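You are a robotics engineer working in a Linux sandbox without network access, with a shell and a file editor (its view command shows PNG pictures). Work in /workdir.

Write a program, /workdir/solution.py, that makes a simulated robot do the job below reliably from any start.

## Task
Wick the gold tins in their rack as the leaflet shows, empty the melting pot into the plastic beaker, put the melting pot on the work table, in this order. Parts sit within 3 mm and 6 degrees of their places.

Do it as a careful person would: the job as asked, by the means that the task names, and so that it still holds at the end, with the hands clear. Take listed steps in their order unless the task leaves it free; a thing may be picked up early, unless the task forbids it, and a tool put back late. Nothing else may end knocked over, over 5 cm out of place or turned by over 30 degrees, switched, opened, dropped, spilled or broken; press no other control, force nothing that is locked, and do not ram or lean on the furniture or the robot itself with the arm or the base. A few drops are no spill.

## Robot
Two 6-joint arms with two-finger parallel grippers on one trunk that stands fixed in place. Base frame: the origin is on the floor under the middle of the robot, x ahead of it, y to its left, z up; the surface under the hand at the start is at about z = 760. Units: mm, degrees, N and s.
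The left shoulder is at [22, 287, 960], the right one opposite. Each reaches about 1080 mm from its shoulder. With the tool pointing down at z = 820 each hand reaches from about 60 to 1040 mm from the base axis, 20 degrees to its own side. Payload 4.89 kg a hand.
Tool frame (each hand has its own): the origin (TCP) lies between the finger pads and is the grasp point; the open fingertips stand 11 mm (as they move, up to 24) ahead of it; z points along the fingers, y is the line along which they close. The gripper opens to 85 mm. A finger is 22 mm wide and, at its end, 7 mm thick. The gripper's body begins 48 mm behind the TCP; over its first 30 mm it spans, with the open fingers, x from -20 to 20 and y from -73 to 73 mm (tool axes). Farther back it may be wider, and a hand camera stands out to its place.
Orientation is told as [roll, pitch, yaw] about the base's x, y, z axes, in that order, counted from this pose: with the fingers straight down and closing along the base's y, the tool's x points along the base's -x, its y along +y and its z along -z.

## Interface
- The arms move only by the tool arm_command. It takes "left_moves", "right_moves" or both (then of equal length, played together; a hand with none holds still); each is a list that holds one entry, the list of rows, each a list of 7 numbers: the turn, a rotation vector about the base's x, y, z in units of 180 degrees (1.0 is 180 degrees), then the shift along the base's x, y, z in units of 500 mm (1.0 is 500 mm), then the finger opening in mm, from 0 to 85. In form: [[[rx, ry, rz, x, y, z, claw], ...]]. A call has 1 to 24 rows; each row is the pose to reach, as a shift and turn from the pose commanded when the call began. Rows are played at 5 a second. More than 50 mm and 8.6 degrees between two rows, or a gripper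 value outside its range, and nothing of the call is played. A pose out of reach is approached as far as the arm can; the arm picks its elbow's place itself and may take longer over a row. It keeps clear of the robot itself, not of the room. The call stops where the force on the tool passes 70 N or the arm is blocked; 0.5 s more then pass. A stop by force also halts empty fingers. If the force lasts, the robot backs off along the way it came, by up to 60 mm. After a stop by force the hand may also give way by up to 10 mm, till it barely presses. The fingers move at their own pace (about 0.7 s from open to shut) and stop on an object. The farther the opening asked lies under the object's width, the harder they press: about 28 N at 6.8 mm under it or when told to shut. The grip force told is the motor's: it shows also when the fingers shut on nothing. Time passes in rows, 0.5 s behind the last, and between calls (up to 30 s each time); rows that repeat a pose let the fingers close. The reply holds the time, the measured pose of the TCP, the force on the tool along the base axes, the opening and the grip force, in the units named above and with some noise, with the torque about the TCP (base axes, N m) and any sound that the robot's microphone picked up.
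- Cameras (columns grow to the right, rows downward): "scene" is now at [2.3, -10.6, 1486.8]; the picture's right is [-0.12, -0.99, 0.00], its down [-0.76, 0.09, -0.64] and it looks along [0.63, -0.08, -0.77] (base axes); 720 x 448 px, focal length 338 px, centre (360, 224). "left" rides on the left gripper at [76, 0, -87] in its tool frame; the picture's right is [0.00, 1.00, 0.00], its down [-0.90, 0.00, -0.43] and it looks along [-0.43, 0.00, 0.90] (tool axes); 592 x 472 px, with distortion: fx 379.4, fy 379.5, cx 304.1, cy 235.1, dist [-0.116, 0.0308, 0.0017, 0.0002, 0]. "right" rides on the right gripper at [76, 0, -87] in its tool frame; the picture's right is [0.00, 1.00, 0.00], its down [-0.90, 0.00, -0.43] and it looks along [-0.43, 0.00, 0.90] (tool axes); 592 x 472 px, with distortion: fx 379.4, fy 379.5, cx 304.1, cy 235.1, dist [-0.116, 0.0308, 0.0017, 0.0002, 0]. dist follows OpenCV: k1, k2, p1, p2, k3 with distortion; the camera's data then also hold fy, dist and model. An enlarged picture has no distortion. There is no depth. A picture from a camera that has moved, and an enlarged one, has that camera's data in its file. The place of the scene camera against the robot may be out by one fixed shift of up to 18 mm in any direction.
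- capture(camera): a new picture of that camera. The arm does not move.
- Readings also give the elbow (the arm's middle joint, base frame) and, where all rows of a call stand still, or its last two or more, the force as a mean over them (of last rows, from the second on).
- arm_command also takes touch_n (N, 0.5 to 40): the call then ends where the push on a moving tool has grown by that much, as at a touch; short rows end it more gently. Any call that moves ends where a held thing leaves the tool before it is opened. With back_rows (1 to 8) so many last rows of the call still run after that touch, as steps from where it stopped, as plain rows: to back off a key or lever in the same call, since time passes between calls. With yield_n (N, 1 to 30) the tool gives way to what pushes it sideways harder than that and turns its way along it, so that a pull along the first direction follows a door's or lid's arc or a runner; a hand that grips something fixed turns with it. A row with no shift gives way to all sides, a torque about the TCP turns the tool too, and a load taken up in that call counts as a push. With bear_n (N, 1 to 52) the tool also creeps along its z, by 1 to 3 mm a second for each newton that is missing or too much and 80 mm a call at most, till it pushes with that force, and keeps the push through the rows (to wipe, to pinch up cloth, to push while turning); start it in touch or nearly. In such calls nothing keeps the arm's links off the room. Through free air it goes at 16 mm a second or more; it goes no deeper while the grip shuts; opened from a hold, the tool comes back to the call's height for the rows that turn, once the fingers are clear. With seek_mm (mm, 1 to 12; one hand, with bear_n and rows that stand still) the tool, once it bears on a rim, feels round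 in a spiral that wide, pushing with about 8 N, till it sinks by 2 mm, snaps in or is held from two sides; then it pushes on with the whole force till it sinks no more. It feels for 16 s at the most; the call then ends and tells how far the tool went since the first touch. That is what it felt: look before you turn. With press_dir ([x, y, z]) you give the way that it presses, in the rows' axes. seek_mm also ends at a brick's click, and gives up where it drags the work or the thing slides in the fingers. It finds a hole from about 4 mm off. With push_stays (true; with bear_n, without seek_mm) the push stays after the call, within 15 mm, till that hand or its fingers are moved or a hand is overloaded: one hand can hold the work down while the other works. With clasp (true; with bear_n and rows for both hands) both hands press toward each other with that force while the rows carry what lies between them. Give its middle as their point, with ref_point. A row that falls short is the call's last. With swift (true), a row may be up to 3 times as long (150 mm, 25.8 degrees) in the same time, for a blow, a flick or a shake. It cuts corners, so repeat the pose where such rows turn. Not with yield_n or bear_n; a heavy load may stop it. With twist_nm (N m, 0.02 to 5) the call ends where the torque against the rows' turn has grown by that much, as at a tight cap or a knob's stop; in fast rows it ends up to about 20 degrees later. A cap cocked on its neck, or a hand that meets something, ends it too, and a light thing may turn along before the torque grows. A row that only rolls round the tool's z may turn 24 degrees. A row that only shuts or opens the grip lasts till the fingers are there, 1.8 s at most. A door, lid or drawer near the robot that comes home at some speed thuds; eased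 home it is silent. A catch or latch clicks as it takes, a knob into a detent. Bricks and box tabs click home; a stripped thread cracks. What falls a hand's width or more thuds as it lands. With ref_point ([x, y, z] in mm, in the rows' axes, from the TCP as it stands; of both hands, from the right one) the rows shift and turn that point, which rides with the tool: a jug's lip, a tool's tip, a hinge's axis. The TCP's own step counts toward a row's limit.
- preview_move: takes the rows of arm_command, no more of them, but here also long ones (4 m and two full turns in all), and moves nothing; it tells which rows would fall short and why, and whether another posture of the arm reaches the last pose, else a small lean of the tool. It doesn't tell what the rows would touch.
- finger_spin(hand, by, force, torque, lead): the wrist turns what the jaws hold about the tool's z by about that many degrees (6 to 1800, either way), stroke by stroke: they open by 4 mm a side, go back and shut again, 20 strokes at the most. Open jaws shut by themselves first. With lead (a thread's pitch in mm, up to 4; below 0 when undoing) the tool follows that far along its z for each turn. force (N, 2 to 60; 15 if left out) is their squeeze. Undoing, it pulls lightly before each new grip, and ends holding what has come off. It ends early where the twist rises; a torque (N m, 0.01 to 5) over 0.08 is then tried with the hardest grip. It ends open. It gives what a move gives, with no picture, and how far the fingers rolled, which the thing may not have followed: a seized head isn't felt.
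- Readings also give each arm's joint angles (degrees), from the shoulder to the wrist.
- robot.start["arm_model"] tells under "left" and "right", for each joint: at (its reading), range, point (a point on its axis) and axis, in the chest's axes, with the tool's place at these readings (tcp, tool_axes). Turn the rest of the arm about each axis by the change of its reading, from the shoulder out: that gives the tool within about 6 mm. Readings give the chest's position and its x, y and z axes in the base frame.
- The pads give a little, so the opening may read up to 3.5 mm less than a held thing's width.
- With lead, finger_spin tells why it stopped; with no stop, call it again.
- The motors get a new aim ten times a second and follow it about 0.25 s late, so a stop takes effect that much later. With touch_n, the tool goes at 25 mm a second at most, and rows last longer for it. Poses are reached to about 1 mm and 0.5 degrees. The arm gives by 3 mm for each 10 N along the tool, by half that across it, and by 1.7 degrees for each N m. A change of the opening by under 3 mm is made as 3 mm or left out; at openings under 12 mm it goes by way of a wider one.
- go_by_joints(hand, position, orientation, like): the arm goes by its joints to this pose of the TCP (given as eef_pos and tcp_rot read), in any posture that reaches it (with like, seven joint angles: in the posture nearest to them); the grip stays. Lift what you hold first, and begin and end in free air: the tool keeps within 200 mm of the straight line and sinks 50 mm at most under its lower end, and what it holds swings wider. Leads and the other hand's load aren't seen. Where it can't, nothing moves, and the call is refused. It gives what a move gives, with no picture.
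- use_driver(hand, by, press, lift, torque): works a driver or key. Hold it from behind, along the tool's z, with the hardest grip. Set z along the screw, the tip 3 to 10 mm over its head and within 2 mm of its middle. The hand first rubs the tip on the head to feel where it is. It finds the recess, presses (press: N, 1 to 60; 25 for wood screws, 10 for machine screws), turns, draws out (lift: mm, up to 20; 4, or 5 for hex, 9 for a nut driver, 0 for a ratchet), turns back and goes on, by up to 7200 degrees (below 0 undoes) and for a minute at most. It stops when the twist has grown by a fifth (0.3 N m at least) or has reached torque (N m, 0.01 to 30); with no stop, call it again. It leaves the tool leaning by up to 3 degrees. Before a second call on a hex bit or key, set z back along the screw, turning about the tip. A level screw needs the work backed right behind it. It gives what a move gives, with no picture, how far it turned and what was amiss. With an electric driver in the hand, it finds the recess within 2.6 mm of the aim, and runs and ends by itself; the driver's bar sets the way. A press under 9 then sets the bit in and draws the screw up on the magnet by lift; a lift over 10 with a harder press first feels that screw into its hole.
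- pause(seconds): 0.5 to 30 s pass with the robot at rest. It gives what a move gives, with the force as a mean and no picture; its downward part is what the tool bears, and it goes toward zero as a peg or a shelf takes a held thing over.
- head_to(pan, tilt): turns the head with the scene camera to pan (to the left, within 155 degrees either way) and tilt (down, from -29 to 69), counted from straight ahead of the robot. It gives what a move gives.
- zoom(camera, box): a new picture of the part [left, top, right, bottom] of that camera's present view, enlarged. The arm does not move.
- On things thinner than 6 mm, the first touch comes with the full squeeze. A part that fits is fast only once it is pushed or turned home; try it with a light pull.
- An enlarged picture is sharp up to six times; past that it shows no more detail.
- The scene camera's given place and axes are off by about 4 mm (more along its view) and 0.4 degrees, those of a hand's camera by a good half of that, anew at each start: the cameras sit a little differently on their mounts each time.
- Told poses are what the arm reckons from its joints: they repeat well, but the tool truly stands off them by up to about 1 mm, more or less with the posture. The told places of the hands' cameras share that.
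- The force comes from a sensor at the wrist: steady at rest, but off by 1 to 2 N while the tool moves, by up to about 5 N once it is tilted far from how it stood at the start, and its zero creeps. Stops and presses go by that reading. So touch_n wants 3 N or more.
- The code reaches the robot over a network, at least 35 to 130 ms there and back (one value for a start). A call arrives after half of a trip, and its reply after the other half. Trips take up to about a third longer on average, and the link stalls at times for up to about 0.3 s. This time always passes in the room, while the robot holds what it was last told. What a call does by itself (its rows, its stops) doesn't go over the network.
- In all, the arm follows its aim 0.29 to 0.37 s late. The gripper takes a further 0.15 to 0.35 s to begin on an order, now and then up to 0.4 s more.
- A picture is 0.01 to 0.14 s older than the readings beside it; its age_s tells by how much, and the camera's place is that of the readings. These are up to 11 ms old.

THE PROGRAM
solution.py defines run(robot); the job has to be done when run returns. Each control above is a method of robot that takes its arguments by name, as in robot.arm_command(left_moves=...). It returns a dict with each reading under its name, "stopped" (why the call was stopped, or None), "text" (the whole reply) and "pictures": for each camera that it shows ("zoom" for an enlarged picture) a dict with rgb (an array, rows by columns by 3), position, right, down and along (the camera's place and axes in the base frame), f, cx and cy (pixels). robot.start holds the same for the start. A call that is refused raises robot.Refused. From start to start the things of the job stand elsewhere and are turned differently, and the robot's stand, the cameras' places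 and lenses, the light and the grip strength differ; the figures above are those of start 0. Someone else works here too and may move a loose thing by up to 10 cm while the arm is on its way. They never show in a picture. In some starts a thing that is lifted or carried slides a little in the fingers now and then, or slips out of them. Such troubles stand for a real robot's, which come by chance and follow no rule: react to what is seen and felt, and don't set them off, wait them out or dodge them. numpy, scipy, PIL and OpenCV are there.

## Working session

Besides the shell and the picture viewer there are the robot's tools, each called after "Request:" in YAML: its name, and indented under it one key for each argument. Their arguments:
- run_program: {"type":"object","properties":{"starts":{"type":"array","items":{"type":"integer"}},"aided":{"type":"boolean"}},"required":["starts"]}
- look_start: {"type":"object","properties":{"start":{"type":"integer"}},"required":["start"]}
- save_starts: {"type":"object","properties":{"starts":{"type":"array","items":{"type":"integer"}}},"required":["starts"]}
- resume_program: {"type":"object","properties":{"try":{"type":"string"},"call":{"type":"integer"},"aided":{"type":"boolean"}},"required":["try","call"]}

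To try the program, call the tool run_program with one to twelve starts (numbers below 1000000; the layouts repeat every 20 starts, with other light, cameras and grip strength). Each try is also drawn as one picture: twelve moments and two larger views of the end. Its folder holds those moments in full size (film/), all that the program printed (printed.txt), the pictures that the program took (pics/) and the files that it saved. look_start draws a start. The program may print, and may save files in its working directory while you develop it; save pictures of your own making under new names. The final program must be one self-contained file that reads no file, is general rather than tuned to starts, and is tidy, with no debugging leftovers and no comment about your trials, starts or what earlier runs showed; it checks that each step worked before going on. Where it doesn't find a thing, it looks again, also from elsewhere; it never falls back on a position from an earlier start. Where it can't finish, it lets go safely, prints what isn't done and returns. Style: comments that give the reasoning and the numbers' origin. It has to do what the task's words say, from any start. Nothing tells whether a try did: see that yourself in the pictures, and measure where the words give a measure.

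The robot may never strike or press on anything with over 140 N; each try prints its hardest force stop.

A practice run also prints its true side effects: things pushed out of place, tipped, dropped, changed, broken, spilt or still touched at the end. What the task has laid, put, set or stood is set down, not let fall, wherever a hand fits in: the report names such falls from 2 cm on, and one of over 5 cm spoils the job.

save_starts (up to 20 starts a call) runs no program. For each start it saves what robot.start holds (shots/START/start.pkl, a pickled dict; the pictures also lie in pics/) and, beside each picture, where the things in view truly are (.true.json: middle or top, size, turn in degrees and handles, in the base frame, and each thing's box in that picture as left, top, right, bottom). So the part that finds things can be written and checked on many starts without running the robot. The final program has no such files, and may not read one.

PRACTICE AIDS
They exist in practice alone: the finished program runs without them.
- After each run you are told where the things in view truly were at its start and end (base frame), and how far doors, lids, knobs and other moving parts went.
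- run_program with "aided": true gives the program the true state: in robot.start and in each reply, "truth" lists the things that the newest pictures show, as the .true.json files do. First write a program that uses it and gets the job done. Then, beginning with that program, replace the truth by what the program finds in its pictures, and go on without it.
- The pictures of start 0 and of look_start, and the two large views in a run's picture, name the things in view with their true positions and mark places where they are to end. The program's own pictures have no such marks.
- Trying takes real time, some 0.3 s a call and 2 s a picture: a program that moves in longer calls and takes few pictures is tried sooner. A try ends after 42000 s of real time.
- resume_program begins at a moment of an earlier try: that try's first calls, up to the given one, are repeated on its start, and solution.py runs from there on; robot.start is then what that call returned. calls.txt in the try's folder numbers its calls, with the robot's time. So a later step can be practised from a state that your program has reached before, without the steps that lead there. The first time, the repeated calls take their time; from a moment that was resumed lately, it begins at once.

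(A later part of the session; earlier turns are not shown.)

```bash
cd /workdir; cat src/f_wicking.py
```

```text
# ---------------------------------------------------------------- wicking the tins

HOVER = 70.0  # the hand camera's axis meets the tool's this far ahead of the TCP
LEANS = (-42.0, 60.0)  # beyond these the camera or the gripper's base would meet the table
YAWS = np.arange(-195, 196, 15)


def upright_lean(axis):
    """The tool's lean that sets a part upright whose axis is this in the tool's frame."""
    return np.degrees(np.arctan2(axis[0], -axis[2]))


class Placer:
    """One arm bringing the parts of one kind to their seats."""

    def __init__(self, bench, arm, kind):
        self.bench, self.arm, self.kind = bench, arm, kind
        self.held = None  # the part in the hand, in the tool's frame
        self.failed = []  # the tool's axes in the grasps since the last that worked
        self.missed_at = np.zeros(3)  # where a part last seemed to be gone

    def free_seats(self):
        return [seat for seat in self.kind.seats if seat not in self.bench.placed[self.kind]]

    def fill(self):
        for attempt in range(len(self.kind.seats) + 12):
            if not self.free_seats():
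                return
            self.place_one()
        raise Trouble(f"not all {self.kind.name}s could be put in place")

    def place_one(self):
        bench, kind = self.bench, self.kind
        if not bench.loose[kind]:
            bench.find(self.arm, kind, bench.store[kind])
        # First what lies near the rack or on top of something.
        thing = min(bench.loose[kind], key=lambda thing: apart(thing.pos, bench.rack.pos) - 5 * kind.middle(thing)[2])
        # The far seats first, so that nothing is carried over a placed part; but a part on the rack stays near.
        seats = sorted(self.free_seats(), key=lambda seat: apart(bench.rack.at(seat), thing.pos))
        self.bring(thing, seats[0 if bench.on_rack(thing.pos) else -1])

    def bring(self, thing, seat=None):
        """Takes a part to a seat, or aside if there is none or the part won't go there as it is held.
        Whatever happens to the part, it ends up booked as placed or as loose."""
        bench, arm, kind = self.bench, self.arm, self.kind
        try:
            self.fetch(thing)
            with contextlib.suppress(NoWay):
                if seat is not None and self.put(seat):
                    return self.inspect(seat)
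            self.set_aside()
        except Lost as lost:
            print("  lost", lost, arm.pos)
            self.held = None
        bench.find(arm, kind, arm.pos + HOVER * arm.axes[:, 2])

    # ------------------------------------------------------------ taking a part

    def grasp_pose(self, thing, angles, side_grip):
        """The TCP's place for a grip from a part's top, or else from its side. Where the fingers are askew to the
        part, it is their tips' corners that have to keep the measures."""
        kind, axes, axis = self.kind, tool_axes(*angles), thing.axes[:, 2]
        corner = 11 * axes[:, 0]
        if thing.tilt > 135:  # a tin upside down: as deep as the table lets the fingers go
            tips = thing.at((TIN_HEIGHT - max(kind.grip_height, 3 + abs(corner @ axis))) * UP)
        elif side_grip is None:
            tips = thing.at((kind.grip_height + abs(corner @ axis)) * UP)
        else:
            over = unit(UP - axis * axis[2])
            tips = thing.at((side_grip[0] + abs(corner @ axis)) * UP) + (abs(corner @ over) - side_grip[1]) * over
        return tips - fingertip(kind.shut) * axes[:, 2]

    def grasps(self, thing):
        """The ways to take a part, as (cost, angles, side grip, opening). The best have the fingers in line with
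        the part, so that it can be seated as it is held."""
        arm, kind, axis = self.arm, self.kind, thing.axes[:, 2]
        yaws = YAWS + wrap(heading(axis), 15) * (thing.tilt > 4) if kind.is_round else thing.yaw + np.arange(-360, 361, 180)
        for yaw, lean in itertools.product(yaws, range(-36, 55, 6)):
            axes = tool_axes(yaw, lean)
            later_lean, sideways = upright_lean(axis @ axes), np.degrees(np.arcsin(min(abs(axis @ axes[:, 1]), 1)))
            cost = 0.15 * abs(later_lean) + 0.05 * abs(lean) + 0.2 * sideways + 0.01 * abs(yaw - arm.angles[0])
            cost += abs(later_lean - np.clip(later_lean, *LEANS)) + 4 * (abs(later_lean) > kind.most_lean)
            cost += 15 * sum(axes[:, 2] @ failed[:, 2] > 0.98 and abs(axes[:, 1] @ failed[:, 1]) > 0.95 for failed in self.failed)
            lying = 45 < thing.tilt <= 135
            grips = [None] if thing.tilt < 70 and abs(later_lean) < 45 or thing.tilt > 135 else []
            if sideways < (10 if lying else 22):  # the pads can turn a part that much
                for number, grip in enumerate(grips + (kind.side_grips if lying else [])):
                    yield cost + 0.3 * number, (yaw, lean, 0), grip, kind.wide
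                    yield cost + 0.3 * number + 4, (yaw, lean, 0), grip, kind.narrow

    def plan_grasp(self, thing):
        obstacles, best, best_grasp = self.bench.obstacles(thing), -np.inf, None
        for cost, angles, grip, opening in sorted(self.grasps(thing), key=lambda grasp: grasp[0]):
            if 10 - cost > best:
                pos = self.grasp_pose(thing, angles, grip)
                gap = min(clearance(self.arm, pos + shift, angles, opening, obstacles)
                          for shift in (0, -HOVER * tool_axes(*angles)[:, 2], HOVER * UP))
                worth = np.interp(gap, [0, 1, 3, 10], [-15, 0, 6, 10]) - cost  # 10 mm of room is enough
                if gap > 0 and worth > best:
                    best, best_grasp = worth, (angles, grip, opening)
        if best_grasp is None:
            raise Trouble(f"there is no room to grip a {self.kind.name}")
        return best_grasp

    def fetch(self, thing):
        bench, arm, kind = self.bench, self.arm, self.kind
        angles, grip, arm.claw = self.plan_grasp(thing)
        self.failed.append(tool_axes(*angles))  # until the part is up
        try:
            bench.travel(arm, self.grasp_pose(thing, angles, grip) - HOVER * tool_axes(*angles)[:, 2], angles)
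        except NoWay as trouble:
            raise Lost(f"a {kind.name} can't be reached that way") from trouble
        bench.loose[kind].remove(thing)
        # One picture tells the depth less well than the several that found the part.
        seen = fit(kind.outline, thing, [arm.look(kind.corners(thing), 10)], (3, 3, 0, 0, 0, 0 if kind.is_round else 3))
        if seen.support < 0.45:
            if apart(thing.pos, self.missed_at) > 5:
                self.missed_at = thing.pos
                self.failed.pop()
                raise Lost(f"a {kind.name} has been moved")
            seen = thing  # a search has found it here again, so it only shows badly from this side
        if not kind.is_round:
            angles = (angles[0] + wrap(seen.yaw - thing.yaw, 180), angles[1], 0)
        pos, ahead = self.grasp_pose(seen, angles, grip), tool_axes(*angles)[:, 2]
        touched = arm.move(pos - 30 * ahead, angles, step=10.0, touch_n=8.0) or arm.move(pos, step=4.0, touch_n=4.0)
        if touched and np.linalg.norm(arm.pos - pos) > 2.5:
            arm.move(pos - HOVER * ahead, step=10.0)
            raise Lost(f"the fingers met something on their way to a {kind.name}")
        if touched:  # on the table, beside a part that lies flat
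            arm.move(arm.pos + UP)
        arm.grip(kind.shut)
        self.held = seen.seen_from(arm.pos, arm.axes)
        # The pads have centred the part and turned it into their plane.
        self.held.pos[1] = 0
        self.held.axes = Rotation.align_vectors([self.held.axes[:, 2] * [1, 0, 1]], [self.held.axes[:, 2]])[0].as_matrix() @ self.held.axes
        arm.move(pos + HOVER * UP, step=20.0)
        print("  grip", arm.opening, arm.squeeze, np.round(angles), grip, bool(touched))
        self.check_grip()
        self.failed.clear()

    def check_grip(self):
        if self.arm.opening < self.kind.shut + 1:
            raise Lost(f"there is no {self.kind.name} between the fingers")

    def measure_held(self):
        """Measures the part in the hand anew, as it may have slid. False if the picture doesn't show it well."""
        arm, kind = self.arm, self.kind
        self.check_grip()
        view = arm.look(kind.corners(self.held.carried_by(arm.pos, arm.axes)), 14).in_hand()
        # A wick shows little but its tab, which tells neither depth nor tilt.
        leeway = {TIN: (3, 1, 3, 1, 5, 0), WICK: (3, 1, 0, 0, 0, 0), BAR: (3, 1, 3, 1, 5, 2)}[kind]
        outline = {TIN: held_tin_outline, WICK: held_tab_outline, BAR: BAR_OUTLINE}[kind]
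        best = fit(outline, self.held, [view], leeway)
        if best.support < 0.7:
            slips = [(0, 0)] if kind is WICK else itertools.product((0, 6), (-15, 0, 15))
            fits = [fit(outline, Thing(self.held.pos + [along, 0, down], turn([0, 1, 0], pitch) @ self.held.axes), [view], leeway)
                    for (down, pitch), along in itertools.product(slips, (-9, -6, -3, 0, 3, 6, 9))]
            best = max([best] + fits, key=lambda thing: thing.support + 0.15 * (thing is best))
        if best.support > 0.45:
            self.held = best
        return best.support > 0.45

    # ------------------------------------------------------------ seating it

    def pose_for(self, target, lift, yaw):
        """The tool's pose, near this yaw, that has the held part this high over a target and upright, as far as
        the tool can lean."""
        axes = spin(yaw - tool_angles(self.held.axes.T, 0)[0]) @ self.held.axes.T
        if not self.kind.is_round:
            axes = spin(wrap(target.yaw - heading(axes @ self.held.axes[:, 0]), 180)) @ axes
        angles = tool_angles(axes, yaw)
        angles[1] = np.clip(angles[1], *LEANS)
        return target.pos + lift * UP - tool_axes(*angles) @ self.held.pos, angles

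    def carry(self, target, lift, yaw):
        corners = self.kind.corners(self.held)
        self.bench.travel(self.arm, *self.pose_for(target, lift, yaw), (corners.min(0), corners.max(0)))

    def carry_over(self, targets, lift):
        """Takes the held part over the best of these targets, and returns that with the yaw. Best is to have room,
        to turn little, and to keep a leaning hand towards the robot, away from the clutter at the table's back."""
        arm, obstacles, plans = self.arm, self.bench.obstacles(), []
        for target, yaw in itertools.product(targets, YAWS):
            poses = [self.pose_for(target, height, yaw) for height in (lift, 0)]
            gap, angles = min(clearance(arm, *pose, self.kind.wide, obstacles) for pose in poses), poses[0][1]
            worth = min(gap, 10) - 0.01 * abs(angles[0] - arm.angles[0]) + 8 * min(tool_axes(*angles)[0, 2], 0)
            if gap > -4:
                plans.append((worth, target, poses))
        for _, target, ((pos, angles), down) in sorted(plans, key=lambda plan: -plan[0]):
            way = [(arm.aim_pos + t * (pos - arm.aim_pos), arm.angles + t * (angles - arm.angles)) for t in np.linspace(0, 1, 23)]
            if arm.reaches(way + [down]):
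                with contextlib.suppress(NoWay):
                    self.carry(target, lift, angles[0])
                    return target, angles[0]
        raise NoWay(f"there is no way to put a {self.kind.name} down")

    def foot(self):
        return self.arm.pos + self.arm.axes @ self.held.pos

    def held_askew(self):
        return abs(upright_lean(self.held.axes[:, 2])) > self.kind.most_lean

    def let_go(self):
        self.arm.grip(self.kind.wide - 6 * (self.kind is not WICK))
        self.held = None
        self.arm.move(self.arm.pos + HOVER * UP, step=20.0)

    def put(self, seat):
        """Lowers the held part onto a seat and lets go. False if it can't be seated as it is held."""
        bench, arm, kind = self.bench, self.arm, self.kind
        # A tin has 0.8 mm of play in its pocket. Felt out, the middle of that play lies this far from where the
        # camera puts it, in the tool's frame.
        allowance, caught = np.array([-0.4, 0.1, 0]) * (kind is TIN), False
        over_pins = PIN_TOP + 14 - seat[2]
        for attempt in range(6):
            if self.held_askew():
                break
            target, yaw = self.carry_over([Thing(bench.rack.at(seat), bench.rack.axes)], over_pins)
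            if not bench.measure_rack(arm, kind.corners(self.held)):
                self.carry(target, over_pins + 150, yaw)  # for a wider view
                bench.measure_rack(arm, kind.corners(self.held))
                continue
            axis = self.held.axes[:, 2]
            if not self.measure_held():
                break
            if caught:
                # The edge that caught was pushed up, so the tin's top now leans to where there is room. Between
                # the pads it can hardly lean; with no lean to see, the other side in that line is tried.
                tipped = np.degrees(self.held.axes[:, 2] - axis) * [1, 2, 0]
                print("  tipped", tipped.round(1))
                allowance += 0.55 * unit(tipped) if np.linalg.norm(tipped) > 0.8 else [0, -np.copysign(0.6 + abs(allowance[1]), allowance[1]), 0]
                caught = False
            target = Thing(bench.rack.at(seat) + arm.axes @ allowance * [1, 1, 0], bench.rack.axes)
            if self.held_askew() or apart(self.foot(), target.pos) > 12:
                continue
            high = self.lower(target, yaw)
            if high is None:
                self.let_go()
                return True
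            caught = kind is TIN and high > 0
            arm.move(arm.pos + (target.pos[2] + over_pins - self.foot()[2]) * UP, step=10.0)
        return False

    def lower(self, target, yaw):
        """Lowers the part until it touches. None if it then is on its seat, else how high over that it is."""
        arm, kind = self.arm, self.kind
        # From this height over its seat on, the part has to be in line.
        entry = {TIN: RACK_TOP - POCKET_FLOOR, WICK: 6.0, BAR: PIN_TOP - PIN_SHOULDER}[kind]
        # The wick's depth in the hand is the least sure, and only the tin's floor can stop it.
        doubt = 8.0 if kind is WICK else 3.0
        touched = (arm.move(*self.pose_for(target, entry + 12, yaw), step=5.0, touch_n=4.0)
                   or arm.sink(self.held.pos, target.pos, entry + np.array([9, 6, 4, 2]), 1.0 if kind.is_round else 0.0)
                   or arm.move(arm.aim_pos - (self.foot()[2] - target.pos[2] + doubt + 1) * UP, step=1.5, touch_n=3.0))
        high = self.foot()[2] - target.pos[2]
        print("  put", kind.name, "tool", ((self.foot() - target.pos) * [1, 1, 0] @ arm.axes).round(2)[:2], "high", high.round(1), arm.force, arm.opening, arm.squeeze, arm.angles.round(1), bool(touched))
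        if kind is WICK and high < doubt:
            # The touch has told how far along the camera's line of sight the tab is.
            sight = self.held.pos - MOUNT
            self.held.pos -= sight * high / (arm.axes @ sight)[2]
        return None if touched and abs(high) < (1.5 if kind is WICK else doubt) else high

    def set_aside(self):
        """Stands the held part on a free flat place, where it can be taken anew."""
        bench = self.bench
        waiting = [kind.middle(thing) for kind in bench.loose for thing in bench.loose[kind]]
        free = [home for home in bench.homes[self.kind] if all(apart(home.pos, place) > 42 for place in waiting)]
        home, _ = self.carry_over(free, HOVER)
        print("  aside", home.pos.round(), self.arm.angles.round())
        self.set_down(home.pos[2])

    def set_down(self, level):
        """Goes straight down until the held part touches, at about this level or before, and lets go."""
        arm = self.arm
        lowest = self.kind.corners(self.held.carried_by(arm.pos, arm.axes))[:, 2].min()
        resting = arm.aim_pos - (lowest - level) * UP
        stopped = arm.move(resting + 15 * UP, step=5.0, touch_n=4.0) or arm.move(resting - 18 * UP, step=1.5, touch_n=3.0)
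        if stopped == FELL_SHORT:
            raise NoWay(f"the {arm.name} hand can't get down with a {self.kind.name}")
        self.let_go()

    def give_up(self):
        """Sets the held part aside or, failing that, with an upright hand on whatever is under it."""
        with contextlib.suppress(Trouble):
            return self.set_aside()
        with contextlib.suppress(NoWay):
            self.bench.travel(self.arm, np.r_[self.arm.aim_pos[:2], TABLE + 130], (self.arm.angles[0], 0, 0))
        self.set_down(TABLE)

    # ------------------------------------------------------------ checking

    def look_at_seat(self, seat, yaw, slant, outline, leeway):
        """Fits a part at its seat to one picture, in which the rack is measured too. None if there is no such view."""
        bench, arm = self.bench, self.arm
        with contextlib.suppress(NoWay):
            bench.travel(arm, *arm.camera_at(bench.rack.at(seat), 220, yaw, slant))
            bench.measure_rack(arm)
            guess = Thing(bench.rack.at(seat), bench.rack.axes)
            return fit(outline, guess, [arm.look(self.kind.corners(guess), 10)], leeway)
        return None

    def inspect(self, seat):
        """Books the part that has just been put down. One picture tells depth poorly, so in doubt a search decides."""
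        bench, arm, kind = self.bench, self.arm, self.kind
        outline, leeway = {TIN: (TIN_RIM, (3, 3, 0, 4, 4, 0)), WICK: (wick_outline, (4, 4, 0, 0, 0, 0)),
                           BAR: (BAR_OUTLINE, (3, 3, 3, 0, 0, 2))}[kind]
        seen = self.look_at_seat(seat, arm.angles[0], 23, outline, leeway)
        if seen is None or seen.support < 0.6 or not bench.book(kind, seat, seen):
            print("  doubt", kind.name)
            bench.find(arm, kind, bench.rack.at(seat))
            for thing in bench.loose[kind]:
                if bench.book(kind, seat, thing):
                    bench.loose[kind].remove(thing)
                    break

    def wick_stands(self, seat):
        """Whether a placed wick still stands in its tin's middle, and through its hole if the bar is on."""
        rack = self.bench.rack
        threaded = any(bar[1] == seat[1] for bar in self.bench.placed[BAR])
        # Across the bar, which then doesn't hide the tab. Pins, tins and glare can spoil a view, but hardly all.
        yaws = sorted((wrap(rack.yaw + side + skew) for side in (-90, 90) for skew in (0, -30, 30)), key=abs)
        for yaw in yaws:
            seen = self.look_at_seat(seat, yaw, 30, threaded_wick_outline if threaded else wick_outline, (3, 3, 0, 0, 0, 0))
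            print("  stands", threaded, round(yaw), seen and (round(seen.support, 2), apart(seen.pos, self.bench.rack.at(seat)).round(2)))
            if seen is not None and seen.support > 0.58 and apart(seen.pos, self.bench.rack.at(seat)) < (2.8 if threaded else 2.0):
                return True
        return False


def seat_tins(bench, tins):
    bench.survey_left()
    tins.fill()
    bench.park(bench.left)


def thread_wicks(bench, wicks, bars):
    """Wicks, then bars. A light wick gives way unfelt, so all are looked at before and after each bar; where one
    is amiss, its bar comes off again."""
    bench.survey_right()
    for attempt in range(10):
        for bar in list(bench.loose[BAR]):
            if bar in bench.loose[BAR] and bench.on_rack(bar.at([[x, 0, 0] for x in BAR_HOLES])):
                bars.bring(bar)
        wicks.fill()
        for seat in WICK.seats:
            if not wicks.wick_stands(seat):
                del bench.placed[WICK][seat]
                bar = bench.placed[BAR].pop((0, seat[1], PIN_SHOULDER), None)
                if bar is not None:
                    bench.loose[BAR].append(bar.carried_by(bench.rack.pos, bench.rack.axes))
        if not wicks.free_seats():
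            if not bars.free_seats():
                return bench.park(bench.right)
            bars.place_one()
    raise Trouble("the bars don't sit with a wick through each hole")
```

```bash
cd /workdir; cat src/a_base.py src/d_room.py; cat runs/045_start312/dev.txt | cut -c1-240 | tail -50; cat runs/045_start312/printed.txt | tail
```

```text
import contextlib
import copy
import dataclasses
import itertools

import cv2
import numpy as np
from scipy import ndimage
from scipy.optimize import least_squares
from scipy.spatial import KDTree
from scipy.spatial.transform import Rotation

UP = np.array([0.0, 0.0, 1.0])
TOOL_DOWN = np.diag([-1.0, 1.0, -1.0])  # the tool's axes at roll = pitch = yaw = 0
MOUNT = np.array([75.7, 0.0, -87.1])  # a hand's camera in the tool's frame: the task's figure, refined
FLIPPED = (0, 0, 0, 110, 0, -90, 0)  # joint angles of a posture with the wrist turned over
FELL_SHORT = "it fell short of its aim"


class Trouble(Exception):
    """A step that can't be finished; the text says what is amiss."""


class Lost(Trouble):
    """A thing isn't where it should be: at its place, in the fingers or on its seat."""


class NoWay(Trouble):
    """A pose that an arm can't get to."""


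def turn(axis, degrees):
    return Rotation.from_rotvec(np.radians(degrees) * np.asarray(axis, float)).as_matrix()


def spin(degrees):
    return turn(UP, degrees)


def wrap(degrees, period=360.0):
    return (degrees + period / 2) % period - period / 2


def unit(v):
    return v / (np.linalg.norm(v, axis=-1, keepdims=True) + 1e-12)


def heading(v):
    return float(np.degrees(np.arctan2(v[1], v[0])))


def apart(a, b):
    """Distance as seen from above."""
    return np.linalg.norm(np.asarray(a)[..., :2] - np.asarray(b)[..., :2], axis=-1)


def tool_axes(yaw, lean=0.0, roll=0.0):
    """The tool's axes. It leans about its closing line; a positive lean raises the camera."""
    return spin(yaw) @ turn([1, 0, 0], roll) @ turn([0, 1, 0], lean) @ TOOL_DOWN


def tool_angles(axes, near_yaw):
    yaw, roll, lean = Rotation.from_matrix(axes @ TOOL_DOWN).as_euler("ZXY", degrees=True)
    return np.array([near_yaw + wrap(yaw - near_yaw), lean, roll])


def fingertip(opening):
    """How far the fingertips stand ahead of the TCP (measured by touching the table)."""
    return float(np.interp(opening, [0, 20, 36, 44, 60, 85], [24, 24.3, 22.9, 22, 19, 10.8]))


class View:
    """One picture with its camera."""

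    def __init__(self, picture):
        self.rgb = picture.get("rgb")
        self.eye = np.array(picture["position"], float)
        u, _, vt = np.linalg.svd(np.array([picture[k] for k in ("right", "down", "along")], float).T)
        self.axes = u @ vt
        self.f = np.array([picture["f"], picture.get("fy", picture["f"])], float)
        # The told centre counts from a pixel's corner, OpenCV from its middle.
        self.centre = np.array([picture["cx"], picture["cy"]], float) - 0.5
        self.dist = np.array(picture.get("dist", np.zeros(5)), float)
        self.size = np.array(self.rgb.shape[1::-1])
        self.tcp = self.tool = self.opening = None  # set for a hand's camera
        self.cache = {}

    def corrected(self, error):
        """The view with its camera shifted (mm) and turned (degrees) in the camera's own axes."""
        view = copy.copy(self)
        view.eye = self.eye + self.axes @ error[:3]
        view.axes = self.axes @ Rotation.from_rotvec(np.radians(error[3:6])).as_matrix()
        return view

    def in_hand(self):
        """The view of a hand's camera, told in the tool's frame."""
        view = copy.copy(self)
        view.eye, view.axes = (self.eye - self.tcp) @ self.tool, self.tool.T @ self.axes
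        view.tcp, view.tool = np.zeros(3), np.eye(3)
        return view

    def depth(self, points):
        return (np.asarray(points, float) - self.eye) @ self.axes[:, 2]

    def project(self, points):
        q = (np.asarray(points, float) - self.eye) @ self.axes
        z = np.maximum(q[..., 2], 1e-3)
        # Clipped, as the lens polynomial would fold far points back into the picture.
        x, y = np.clip(q[..., 0] / z, -3, 3), np.clip(q[..., 1] / z, -3, 3)
        k1, k2, p1, p2, k3 = self.dist
        r = np.minimum(x * x + y * y, 2.0)
        gain = 1 + r * (k1 + r * (k2 + r * k3))
        bent = [x * gain + 2 * p1 * x * y + p2 * (r + 2 * x * x), y * gain + p1 * (r + 2 * y * y) + 2 * p2 * x * y]
        return np.stack(bent, -1) * self.f + self.centre

    def rays(self, pixels):
        matrix = np.array([[self.f[0], 0, self.centre[0]], [0, self.f[1], self.centre[1]], [0, 0, 1]])
        flat = cv2.undistortPointsIter(np.array(pixels, float).reshape(-1, 1, 2), matrix, self.dist, None, None,
                                       (cv2.TERM_CRITERIA_COUNT, 12, 0)).reshape(-1, 2)
        return unit(np.c_[flat, np.ones(len(flat))] @ self.axes.T)

    def on_level(self, pixels, z):
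        rays = self.rays(pixels)
        return self.eye + rays * ((z - self.eye[2]) / np.minimum(rays[:, 2], -1e-3))[:, None]


class Arm:
    """One arm with its gripper and camera. A pose is a TCP position and (yaw, lean, roll)."""

    def __init__(self, robot, name):
        self.robot, self.name = robot, name
        self.model = robot.start["arm_model"][name]
        self.chest = np.array(robot.start["chest position"], float)
        self.shoulder = self.chest + self.model["point"][0]
        self.read(robot.start)
        self.aim_pos, self.aim_axes = self.pos, self.axes  # rows count from the pose last commanded
        self.angles = np.array([robot.start[name + "_tcp_rot"][2], 0.0, 0.0])
        self.claw, self.flipped = 85.0, False
        self.lens = View(robot.start["pictures"][name])
        # The camera's told place stands off the told TCP by a shift that doesn't turn with the tool.
        self.told_shift = self.lens.eye - self.pos - self.axes @ MOUNT
        self.mount_axes = self.axes.T @ self.lens.axes
        self.camera_error = np.zeros(6)

    def read(self, reply):
        self.pos = np.array(reply[self.name + "_eef_pos"], float)
        self.axes = Rotation.from_euler("xyz", reply[self.name + "_tcp_rot"], degrees=True).as_matrix() @ TOOL_DOWN
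        self.joints = np.array(reply[self.name + "_joint angles"], float)
        self.opening = reply[self.name + "_opening"]
        self.squeeze = reply[self.name + "_grip_force"]
        self.force = np.array(reply[self.name + "_contact_force"], float)

    def rows_for(self, poses):
        return {self.name + "_moves": [[
            np.r_[Rotation.from_matrix(tool_axes(*angles) @ self.aim_axes.T).as_rotvec() / np.pi,
                  (pos - self.aim_pos) / 500, self.claw].tolist() for pos, angles in poses]]}

    def reaches(self, poses):
        """Whether the arm could go through these poses, 24 at most, without meeting the robot itself."""
        return "fall short" not in self.robot.preview_move(**self.rows_for(poses))["text"]

    def follow(self, poses, **options):
        """Plays the poses, one a row. Returns why the arm stopped early, or None."""
        for first in range(0, len(poses), 24):
            part = poses[first:first + 24]
            reply = self.robot.arm_command(**self.rows_for(part), **options)
            self.read(reply)
            pos, angles = part[-1]
            askew = np.degrees(Rotation.from_matrix(tool_axes(*angles) @ self.axes.T).magnitude())
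            if reply["stopped"] or np.linalg.norm(self.pos - pos) > 6 or askew > 6:
                off = [np.linalg.norm(p - self.pos) + 100 * np.linalg.norm(tool_axes(*a) - self.axes) for p, a in part]
                self.aim_pos, self.aim_axes = self.pos, self.axes
                self.angles = np.array(part[int(np.argmin(off))][1], float)
                if "left the tool" in (reply["stopped"] or ""):
                    raise Lost(f"the {self.name} hand lost its load")
                return reply["stopped"] or FELL_SHORT
            self.aim_pos, self.aim_axes, self.angles = np.array(pos, float), tool_axes(*angles), np.array(angles, float)
        return None

    def line_to(self, pos, angles, step, turn_step):
        """Rows for a straight move that eases in and out; the steps are those at its fastest."""
        pos, angles = np.array(pos, float), np.array(angles, float)
        steps = max(np.linalg.norm(pos - self.aim_pos) / step, np.abs(angles - self.angles).sum() / turn_step)
        count = int(np.ceil(steps)) + (3 if steps > 2 else 1)
        pace = np.minimum(np.minimum(np.arange(1, count + 1), np.arange(count, 0, -1)) / 2.5, 1)
        return [(self.aim_pos + t * (pos - self.aim_pos), self.angles + t * (angles - self.angles))
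                for t in np.cumsum(pace) / pace.sum()]

    def move(self, pos, angles=None, step=40.0, turn_step=7.0, **options):
        rows = self.line_to(pos, self.angles if angles is None else angles, step, turn_step)
        return self.follow(rows + rows[-1:], **options)  # the last row twice, to be at rest for a picture

    def sink(self, point, place, heights, most_tilt):
        """Brings a point of the tool down over a place, through these heights above it. The arm shifts in
        whole millimetres and turns in half degrees, so a slight tilt about the TCP makes up the last fraction."""
        upright, tilt = self.aim_axes, np.zeros(2)
        for height in heights:
            lever = self.axes @ point
            per_degree = np.radians(-lever[2])
            miss = place + height * UP - self.pos - lever
            miss[:2] += per_degree * tilt
            shift = np.where(np.abs(miss) > 0.65, miss.round(), 0)
            tilt = np.clip(np.round(2 * (miss - shift)[:2] / per_degree) / 2, -most_tilt, most_tilt)
            stopped = self.move(self.aim_pos + shift, tool_angles(turn([tilt[1], -tilt[0], 0], 1) @ upright, self.angles[0]), touch_n=4.0)
            if stopped:
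                return stopped
        return None

    def grip(self, opening):
        """Six rows: the fingers begin up to 0.75 s late and need up to 0.7 s."""
        self.claw = float(opening)
        return self.follow([(self.aim_pos, self.angles)] * 6)

    def flip(self, pos, angles):
        """Turns the wrist over on the way to a pose, so that the hand can point ahead with its camera on top."""
        joints = self.solve(pos, angles, FLIPPED)
        if joints is None:
            raise Trouble(f"the {self.name} arm can't turn its wrist over")
        rot = Rotation.from_matrix(tool_axes(*angles) @ TOOL_DOWN).as_euler("xyz", degrees=True)
        reply = self.robot.go_by_joints(hand=self.name, position=np.array(pos, float).tolist(), orientation=rot.tolist(),
                                        like=joints.tolist())
        self.read(reply)
        if reply["stopped"]:
            raise Trouble(f"the {self.name} arm was stopped while turning its wrist over")
        self.aim_pos, self.aim_axes, self.angles = self.pos, self.axes, np.array(angles, float)
        self.flipped = True

    def camera_at(self, target, distance, yaw, slant):
        """The pose that points the camera at a target, slant degrees off straight down towards the yaw."""
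        own_slant = np.degrees(np.arccos(self.mount_axes[2, 2]))
        angles = (yaw + 180, own_slant + slant, 0.0) if self.flipped else (yaw, own_slant - slant, 0.0)
        axes = tool_axes(*angles)
        return np.asarray(target) - distance * axes @ self.mount_axes[:, 2] - axes @ MOUNT, angles

    def look(self, around=None, margin=0.0):
        """A picture: all of the view, or enlarged to the given points with a margin (mm)."""
        if around is None:
            view = View(self.robot.capture(camera=self.name)["pictures"][self.name])
        else:
            lens = copy.copy(self.lens)
            lens.eye, lens.axes = self.pos + self.axes @ MOUNT, self.axes @ self.mount_axes
            around = np.reshape(around, (-1, 3))
            pixels = lens.project(around)
            pad = margin * lens.f[0] / max(lens.depth(around).min(), 50)
            low, high = np.maximum(pixels.min(0) - pad, 0), np.minimum(pixels.max(0) + pad, lens.size)
            half = lens.size * np.clip(((high - low) / lens.size).max(), 1 / 6, 0.95) / 2  # sharp up to six times
            middle = np.clip((low + high) / 2, half, lens.size - half)
            box = np.r_[middle - half, middle + half].round().tolist()
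            view = View(self.robot.zoom(camera=self.name, box=box)["pictures"]["zoom"])
        view.eye -= self.told_shift
        view.tool = view.axes @ self.mount_axes.T
        view.tcp = view.eye - view.tool @ MOUNT
        view.opening = self.opening
        return view.corrected(self.camera_error)

    def links(self, joints):
        """TCP, tool axes and each joint's axis and point at these joint angles."""
        rot, shift, axes, points = np.eye(3), self.chest, [], []
        for axis, point, change in zip(np.array(self.model["axis"]), np.array(self.model["point"]),
                                       joints - self.model["at"]):
            axes.append(rot @ axis)
            points.append(rot @ point + shift)
            step = turn(axis, change)
            rot, shift = rot @ step, shift + rot @ (point - step @ point)
        return rot @ self.model["tcp"] + shift, rot @ np.array(self.model["tool_axes"]).T, np.array(axes), np.array(points)

    def solve(self, pos, angles, near=None):
        """Joint angles for a pose, in the present posture or that of near; None if the arm can't."""
        joints, wanted = np.array(self.joints if near is None else near, float), tool_axes(*angles)
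        if near is None:  # the wrist has to unwind the long way where the yaw asks for it
            joints[6] += (angles[0] - self.angles[0]) * np.sign(self.links(joints)[2][6, 2])
        for _ in range(40):
            tcp, tool, axes, points = self.links(joints)
            miss = np.r_[(pos - tcp) / 300, Rotation.from_matrix(wanted @ tool.T).as_rotvec()]
            if np.abs(miss).max() < 2e-3:
                low, high = np.array(self.model["range"]).T
                inside = (joints > low + 4) & (joints < high - 4) | (low == high)
                return joints if inside.all() and abs(joints[3]) > 30 else None  # a stretched elbow follows badly
            jacobian = np.vstack([np.cross(axes, tcp - points).T / 300, axes.T])
            change = np.linalg.solve(jacobian.T @ jacobian + 1e-3 * np.eye(7), jacobian.T @ miss)
            joints += np.degrees(change * min(1, 0.5 / np.abs(change).max()))
        return None
# ---------------------------------------------------------------- keeping clear
# An obstacle is an array of balls (x, y, z, radius). Big or tippy things get a margin in their radius.

HAND_BOXES = [((-53, -39, -200), (39, 39, -80)), ((38, -17, -126), (102, 17, -80))]  # the gripper's base; the camera


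def balls(thing, outlines, radius):
    points = thing.at(np.vstack(outlines)[:, :3])
    return np.c_[points, np.full(len(points), radius)]


def leaflet_balls(leaflet):
    """A tent 420 mm long: the board up to its top, 265 mm high, and the strut behind it."""
    return balls(leaflet, [stroke((foot, y, 0), (156, y, 268), 26) for foot in (0, 193) for y in np.arange(0, -421, -15)], 14)


def beaker_balls(beaker):
    return balls(beaker, [ring(0, 0, -z, BEAKER_RADIUS + 7 * (z == 0), 30) for z in range(0, 90, 10)], 10)


def pot_balls(pot, radius=10):
    """The bowl with its spouts, the handle, and the hook across from it."""
    return balls(pot, [ring(0, 0, -z, r, 48) for z, r in ((0, 73), (15, 60), (30, 56), (45, 52), (56, 42))]
                 + [HANDLE, ring(11 - HANDLE_END, 0, 0, 11, 8), stroke((70, 0, 0), (100, 0, -10), 4)], radius)


def rack_balls(rack):
    pins = [balls(rack, [stroke(pin + low * UP, pin + high * UP, 6) for pin in PINS], radius)
            for low, high, radius in ((RACK_TOP, PIN_SHOULDER - 3, 6.5), (PIN_SHOULDER, PIN_TOP, 3))]
    # The block is taken 6 mm low, or the fingers' small gap over it would hide their gap to the pins.
    return np.vstack(pins + [balls(rack, [stroke((x, -60, RACK_TOP - 6), (x, 60, RACK_TOP - 6), 20) for x in np.linspace(-86, 86, 29)], 0)])


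def clearance(arm, pos, angles, opening, obstacles, load=None, near=None):
    """The least gap (mm) that the hand, its load (a box in the tool's frame), the wrist and the forearm have
    to the obstacles and the boards on the table. Minus infinity where the arm can't take the pose."""
    joints = arm.solve(pos, angles, near)
    if joints is None:
        return -np.inf
    axes = tool_axes(*angles)
    corners = np.array([corner for box in HAND_BOXES for corner in itertools.product(*zip(*box))])
    gaps = [min(100.0, pos[2] + (corners @ axes[2]).min() - TABLE - BOARD_TOP)]
    close = obstacles[np.linalg.norm(obstacles[:, :3] - pos, axis=1) < 300]
    if len(close):
        local = (close[:, :3] - pos) @ axes
        for low, high in finger_boxes(opening) + HAND_BOXES + ([] if load is None else [load]):
            gaps.append((np.linalg.norm(local - np.clip(local, low, high), axis=1) - close[:, 3]).min())
    # The links are tubes of 42 mm radius; the wrist's last two axes cross 242 mm behind the TCP.
    elbow, forearm, wrist = arm.links(joints)[3][3:6]
    cross = pos - 242 * axes[:, 2]
    tubes = [(elbow, forearm), (forearm - 0.2 * (wrist - forearm), wrist), (wrist - 0.15 * (cross - wrist), cross),
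             (cross - 20 * axes[:, 2], cross + 60 * axes[:, 2])]
    # Over the boards and the bars on them the joints' housings count, which reach some 70 mm from the axes.
    gaps.append(np.array(tubes)[..., 2].min() - 70 - TABLE - RAIL_TOP - BAR_HEIGHT)
    for start, end in tubes if len(obstacles) else []:
        share = np.clip((obstacles[:, :3] - start) @ (end - start) / ((end - start) ** 2).sum(), 0, 1)
        gaps.append((np.linalg.norm(obstacles[:, :3] - start - np.outer(share, end - start), axis=1) - obstacles[:, 3]).min() - 42)
    return float(min(gaps))


def route(arm, pos, angles, obstacles, load=None):
    """The stops of a clear way to a pose: straight if it can be, else over a higher level, turning on
    the way, first or last. None if there is no such way."""
    start, begin = arm.aim_pos, arm.angles
    pos, angles = np.array(pos, float), np.array(angles, float)
    opening = max(arm.opening, arm.claw)

    def gap(at, turned):
        return clearance(arm, at, turned, opening, obstacles, load)

    def clear(stops):
        for (a, from_angles), (b, to_angles) in zip([(start, begin)] + stops, stops):
            count = int(np.linalg.norm(b - a) / 20 + np.abs(to_angles - from_angles).sum() / 10) + 2
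            if any(gap(a + t * (b - a), from_angles + t * (to_angles - from_angles)) < wanted
                   for t in np.linspace(0, 1, count)[1:]):
                return False
        return True

    wanted = max(min(8.0, gap(start, begin) - 1, gap(pos, angles) - 1), -8.0)
    ways = [[(pos, angles)], [(start, angles), (pos, angles)], [(pos, begin), (pos, angles)]]
    for level in max(start[2], pos[2]) + np.array([0, 40, 100, 200]):
        above_start, above_end = np.r_[start[:2], level], np.r_[pos[:2], level]
        ways += [[(above_start, begin)] + middle + [(above_end, angles), (pos, angles)]
                 for middle in ([], [(above_start, angles)], [(above_end, begin)])]
    return next(filter(clear, ways), None)
   call 19   rack [420.83 -14.44 760.22] 9.6 0.97
5 t52 measure tin_outline [424.27 224.11 762.99] d [ 0.2   0.68 -1.16] rot [0. 0. 0.] s0.87
6 t52 measure tin_outline [439.8  153.8  763.32] d [ 0.73  0.36 -0.83] rot [0. 0. 0.] s0.87
7 t52 measure tin_outline [353.9  208.23 763.37] d [-0.16 -0.21 -0.78] rot [0. 0. 0.] s0.87
8 t52 measure tin_outline [369.47 137.97 763.92] d [-0.85  0.78 -0.23] rot [0. 0. 0.] s0.89
9 t52 measure tin_outline [424.28 224.12 762.97] d [-1.04 -0.57  2.82] rot [0. 0. 0.] s0.88
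10 t52 measure tin_outline [439.83 153.79 763.26] d [-1.74  0.36  3.11] rot [0. 0. 0.] s0.87
11 t52 measure tin_outline [353.92 208.23 763.33] d [-1.39 -0.21  3.18] rot [0. 0. 0.] s0.87
12 t52 measure tin_outline [369.49 137.96 763.86] d [-0.82  2.02  3.71] rot [0. 0. 0.] s0.90
   call 19   note tin [389. 182. 764.] 3 [([369.5, 138.0, 773.4], 0, 0.9), ([424.3, 224.1, 772.5], 0, 0.88), ([353.9, 208.2, 772.9], 0, 0.87), ([439.8, 153.8, 772.8], 0, 0.87)]
13 t52 find_pot POT_OUTLINE [729.89 308.56 895.15] d [-0.39  0.97  0.  ] rot [0.  0.  0.3] s0.55
   call 23   beaker left [576. 118. 858.] [575.9 117.2 856.3] 12 0.75
23 t81 fetch tin_outline [369.77 138.21 763.86] d [0.27 0.26 0.  ] rot [0. 0. 0.] s0.95
   call 29   grip 36.8 5.8 [0. 0. 0.] None False
   call 32   rack [420.91 -14.75 760.2 ] 9.6 0.98
29 t94 measure_held held_tin_outline [-0.43  0.01 32.66] d [-0.33  0.01 -0.48] rot [ 0.2  0.3 -0. ] s0.94
   call 39   put tin tool [ 0.04 -0.03] high -0.3 [-0.1  0.   0.6] 36.8 5.6 [-0.  -0.9 -0.3] True
   call 43   rack [420.87 -14.95 760.04] 9.6 0.93
35 t112 look_at_seat TIN_RIM [456.3  -40.36 772.04] d [-0.28  0.    0.  ] rot [-0.1  0.3 -0. ] s0.97
36 t115 fetch tin_outline [440.05 153.61 763.26] d [ 0.23 -0.19  0.  ] rot [0. 0. 0.] s0.94
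   call 50   grip 36.8 9.0 [0. 0. 0.] None False
   call 53   rack [421.03 -14.65 760.34] 9.6 0.93
42 t128 measure_held held_tin_outline [ 0.25  0.12 32.44] d [ 0.01  0.12 -1.19] rot [-0.1  0.4  0. ] s1.00
   call 60   put tin tool [0.02 0.15] high 0.1 [-0.5  0.   0.7] 36.8 8.9 [ 0.   0.1 -0.1] True
   call 64   rack [421.03 -14.66 760.08] 9.6 0.91
48 t146 look_at_seat TIN_RIM [395.69 -50.61 772.08] d [ 0.06 -0.22  0.  ] rot [-0.5  0.7 -0. ] s0.97
49 t149 fetch tin_outline [354.15 208.24 763.37] d [0.25 0.01 0.  ] rot [0. 0. 0.] s0.94
   call 71   grip 36.8 8.5 [0. 0. 0.] None False
   call 74   rack [421.   -14.81 759.94] 9.5 0.93
55 t163 measure_held held_tin_outline [-0.3   0.06 32.31] d [-0.39  0.06 -0.61] rot [-0.2  0.5 -0. ] s1.00
   call 81   put tin tool [0.13 0.11] high 0.6 [-0.4 -0.3  0.8] 36.8 9.0 [-30.    0.1   0.7] True
   call 85   rack [420.99 -14.99 759.93] 9.5 0.87
61 t180 look_at_seat TIN_RIM [446.46  20.81 771.93] d [0.03 0.1  0.  ] rot [ 0.7  0.3 -0. ] s1.00
62 t183 fetch tin_outline [424.78 223.63 762.97] d [ 0.5  -0.49  0.  ] rot [0. 0. 0.] s0.94
   call 92   grip 36.8 5.7 [-30.   0.   0.] None False
   call 95   rack [421.03 -15.05 759.9 ] 9.5 0.94
68 t197 measure_held held_tin_outline [ 0.13  0.15 31.63] d [ 0.54  0.15 -1.5 ] rot [-0.2  0.4  0. ] s1.00
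   call 102   put tin tool [-0.52  0.19] high 0.3 [1.4 0.1 1.6] 36.8 5.3 [-30.   -1.6  -0.1] True
   call 106   rack [420.96 -14.73 760.14] 9.6 0.79
79 t214 look_at_seat TIN_RIM [385.38  10.39 772.14] d [ 0.14 -0.3   0.  ] rot [0.9 0.2 0. ] s0.99
   call 127 Stopped, as the rack can't be made out. Not done: standing the wicks and laying the bars, emptying the melting pot, putting the melting pot on the table.
Stopped, as the rack can't be made out. Not done: standing the wicks and laying the bars, emptying the melting pot, putting the melting pot on the table.
```

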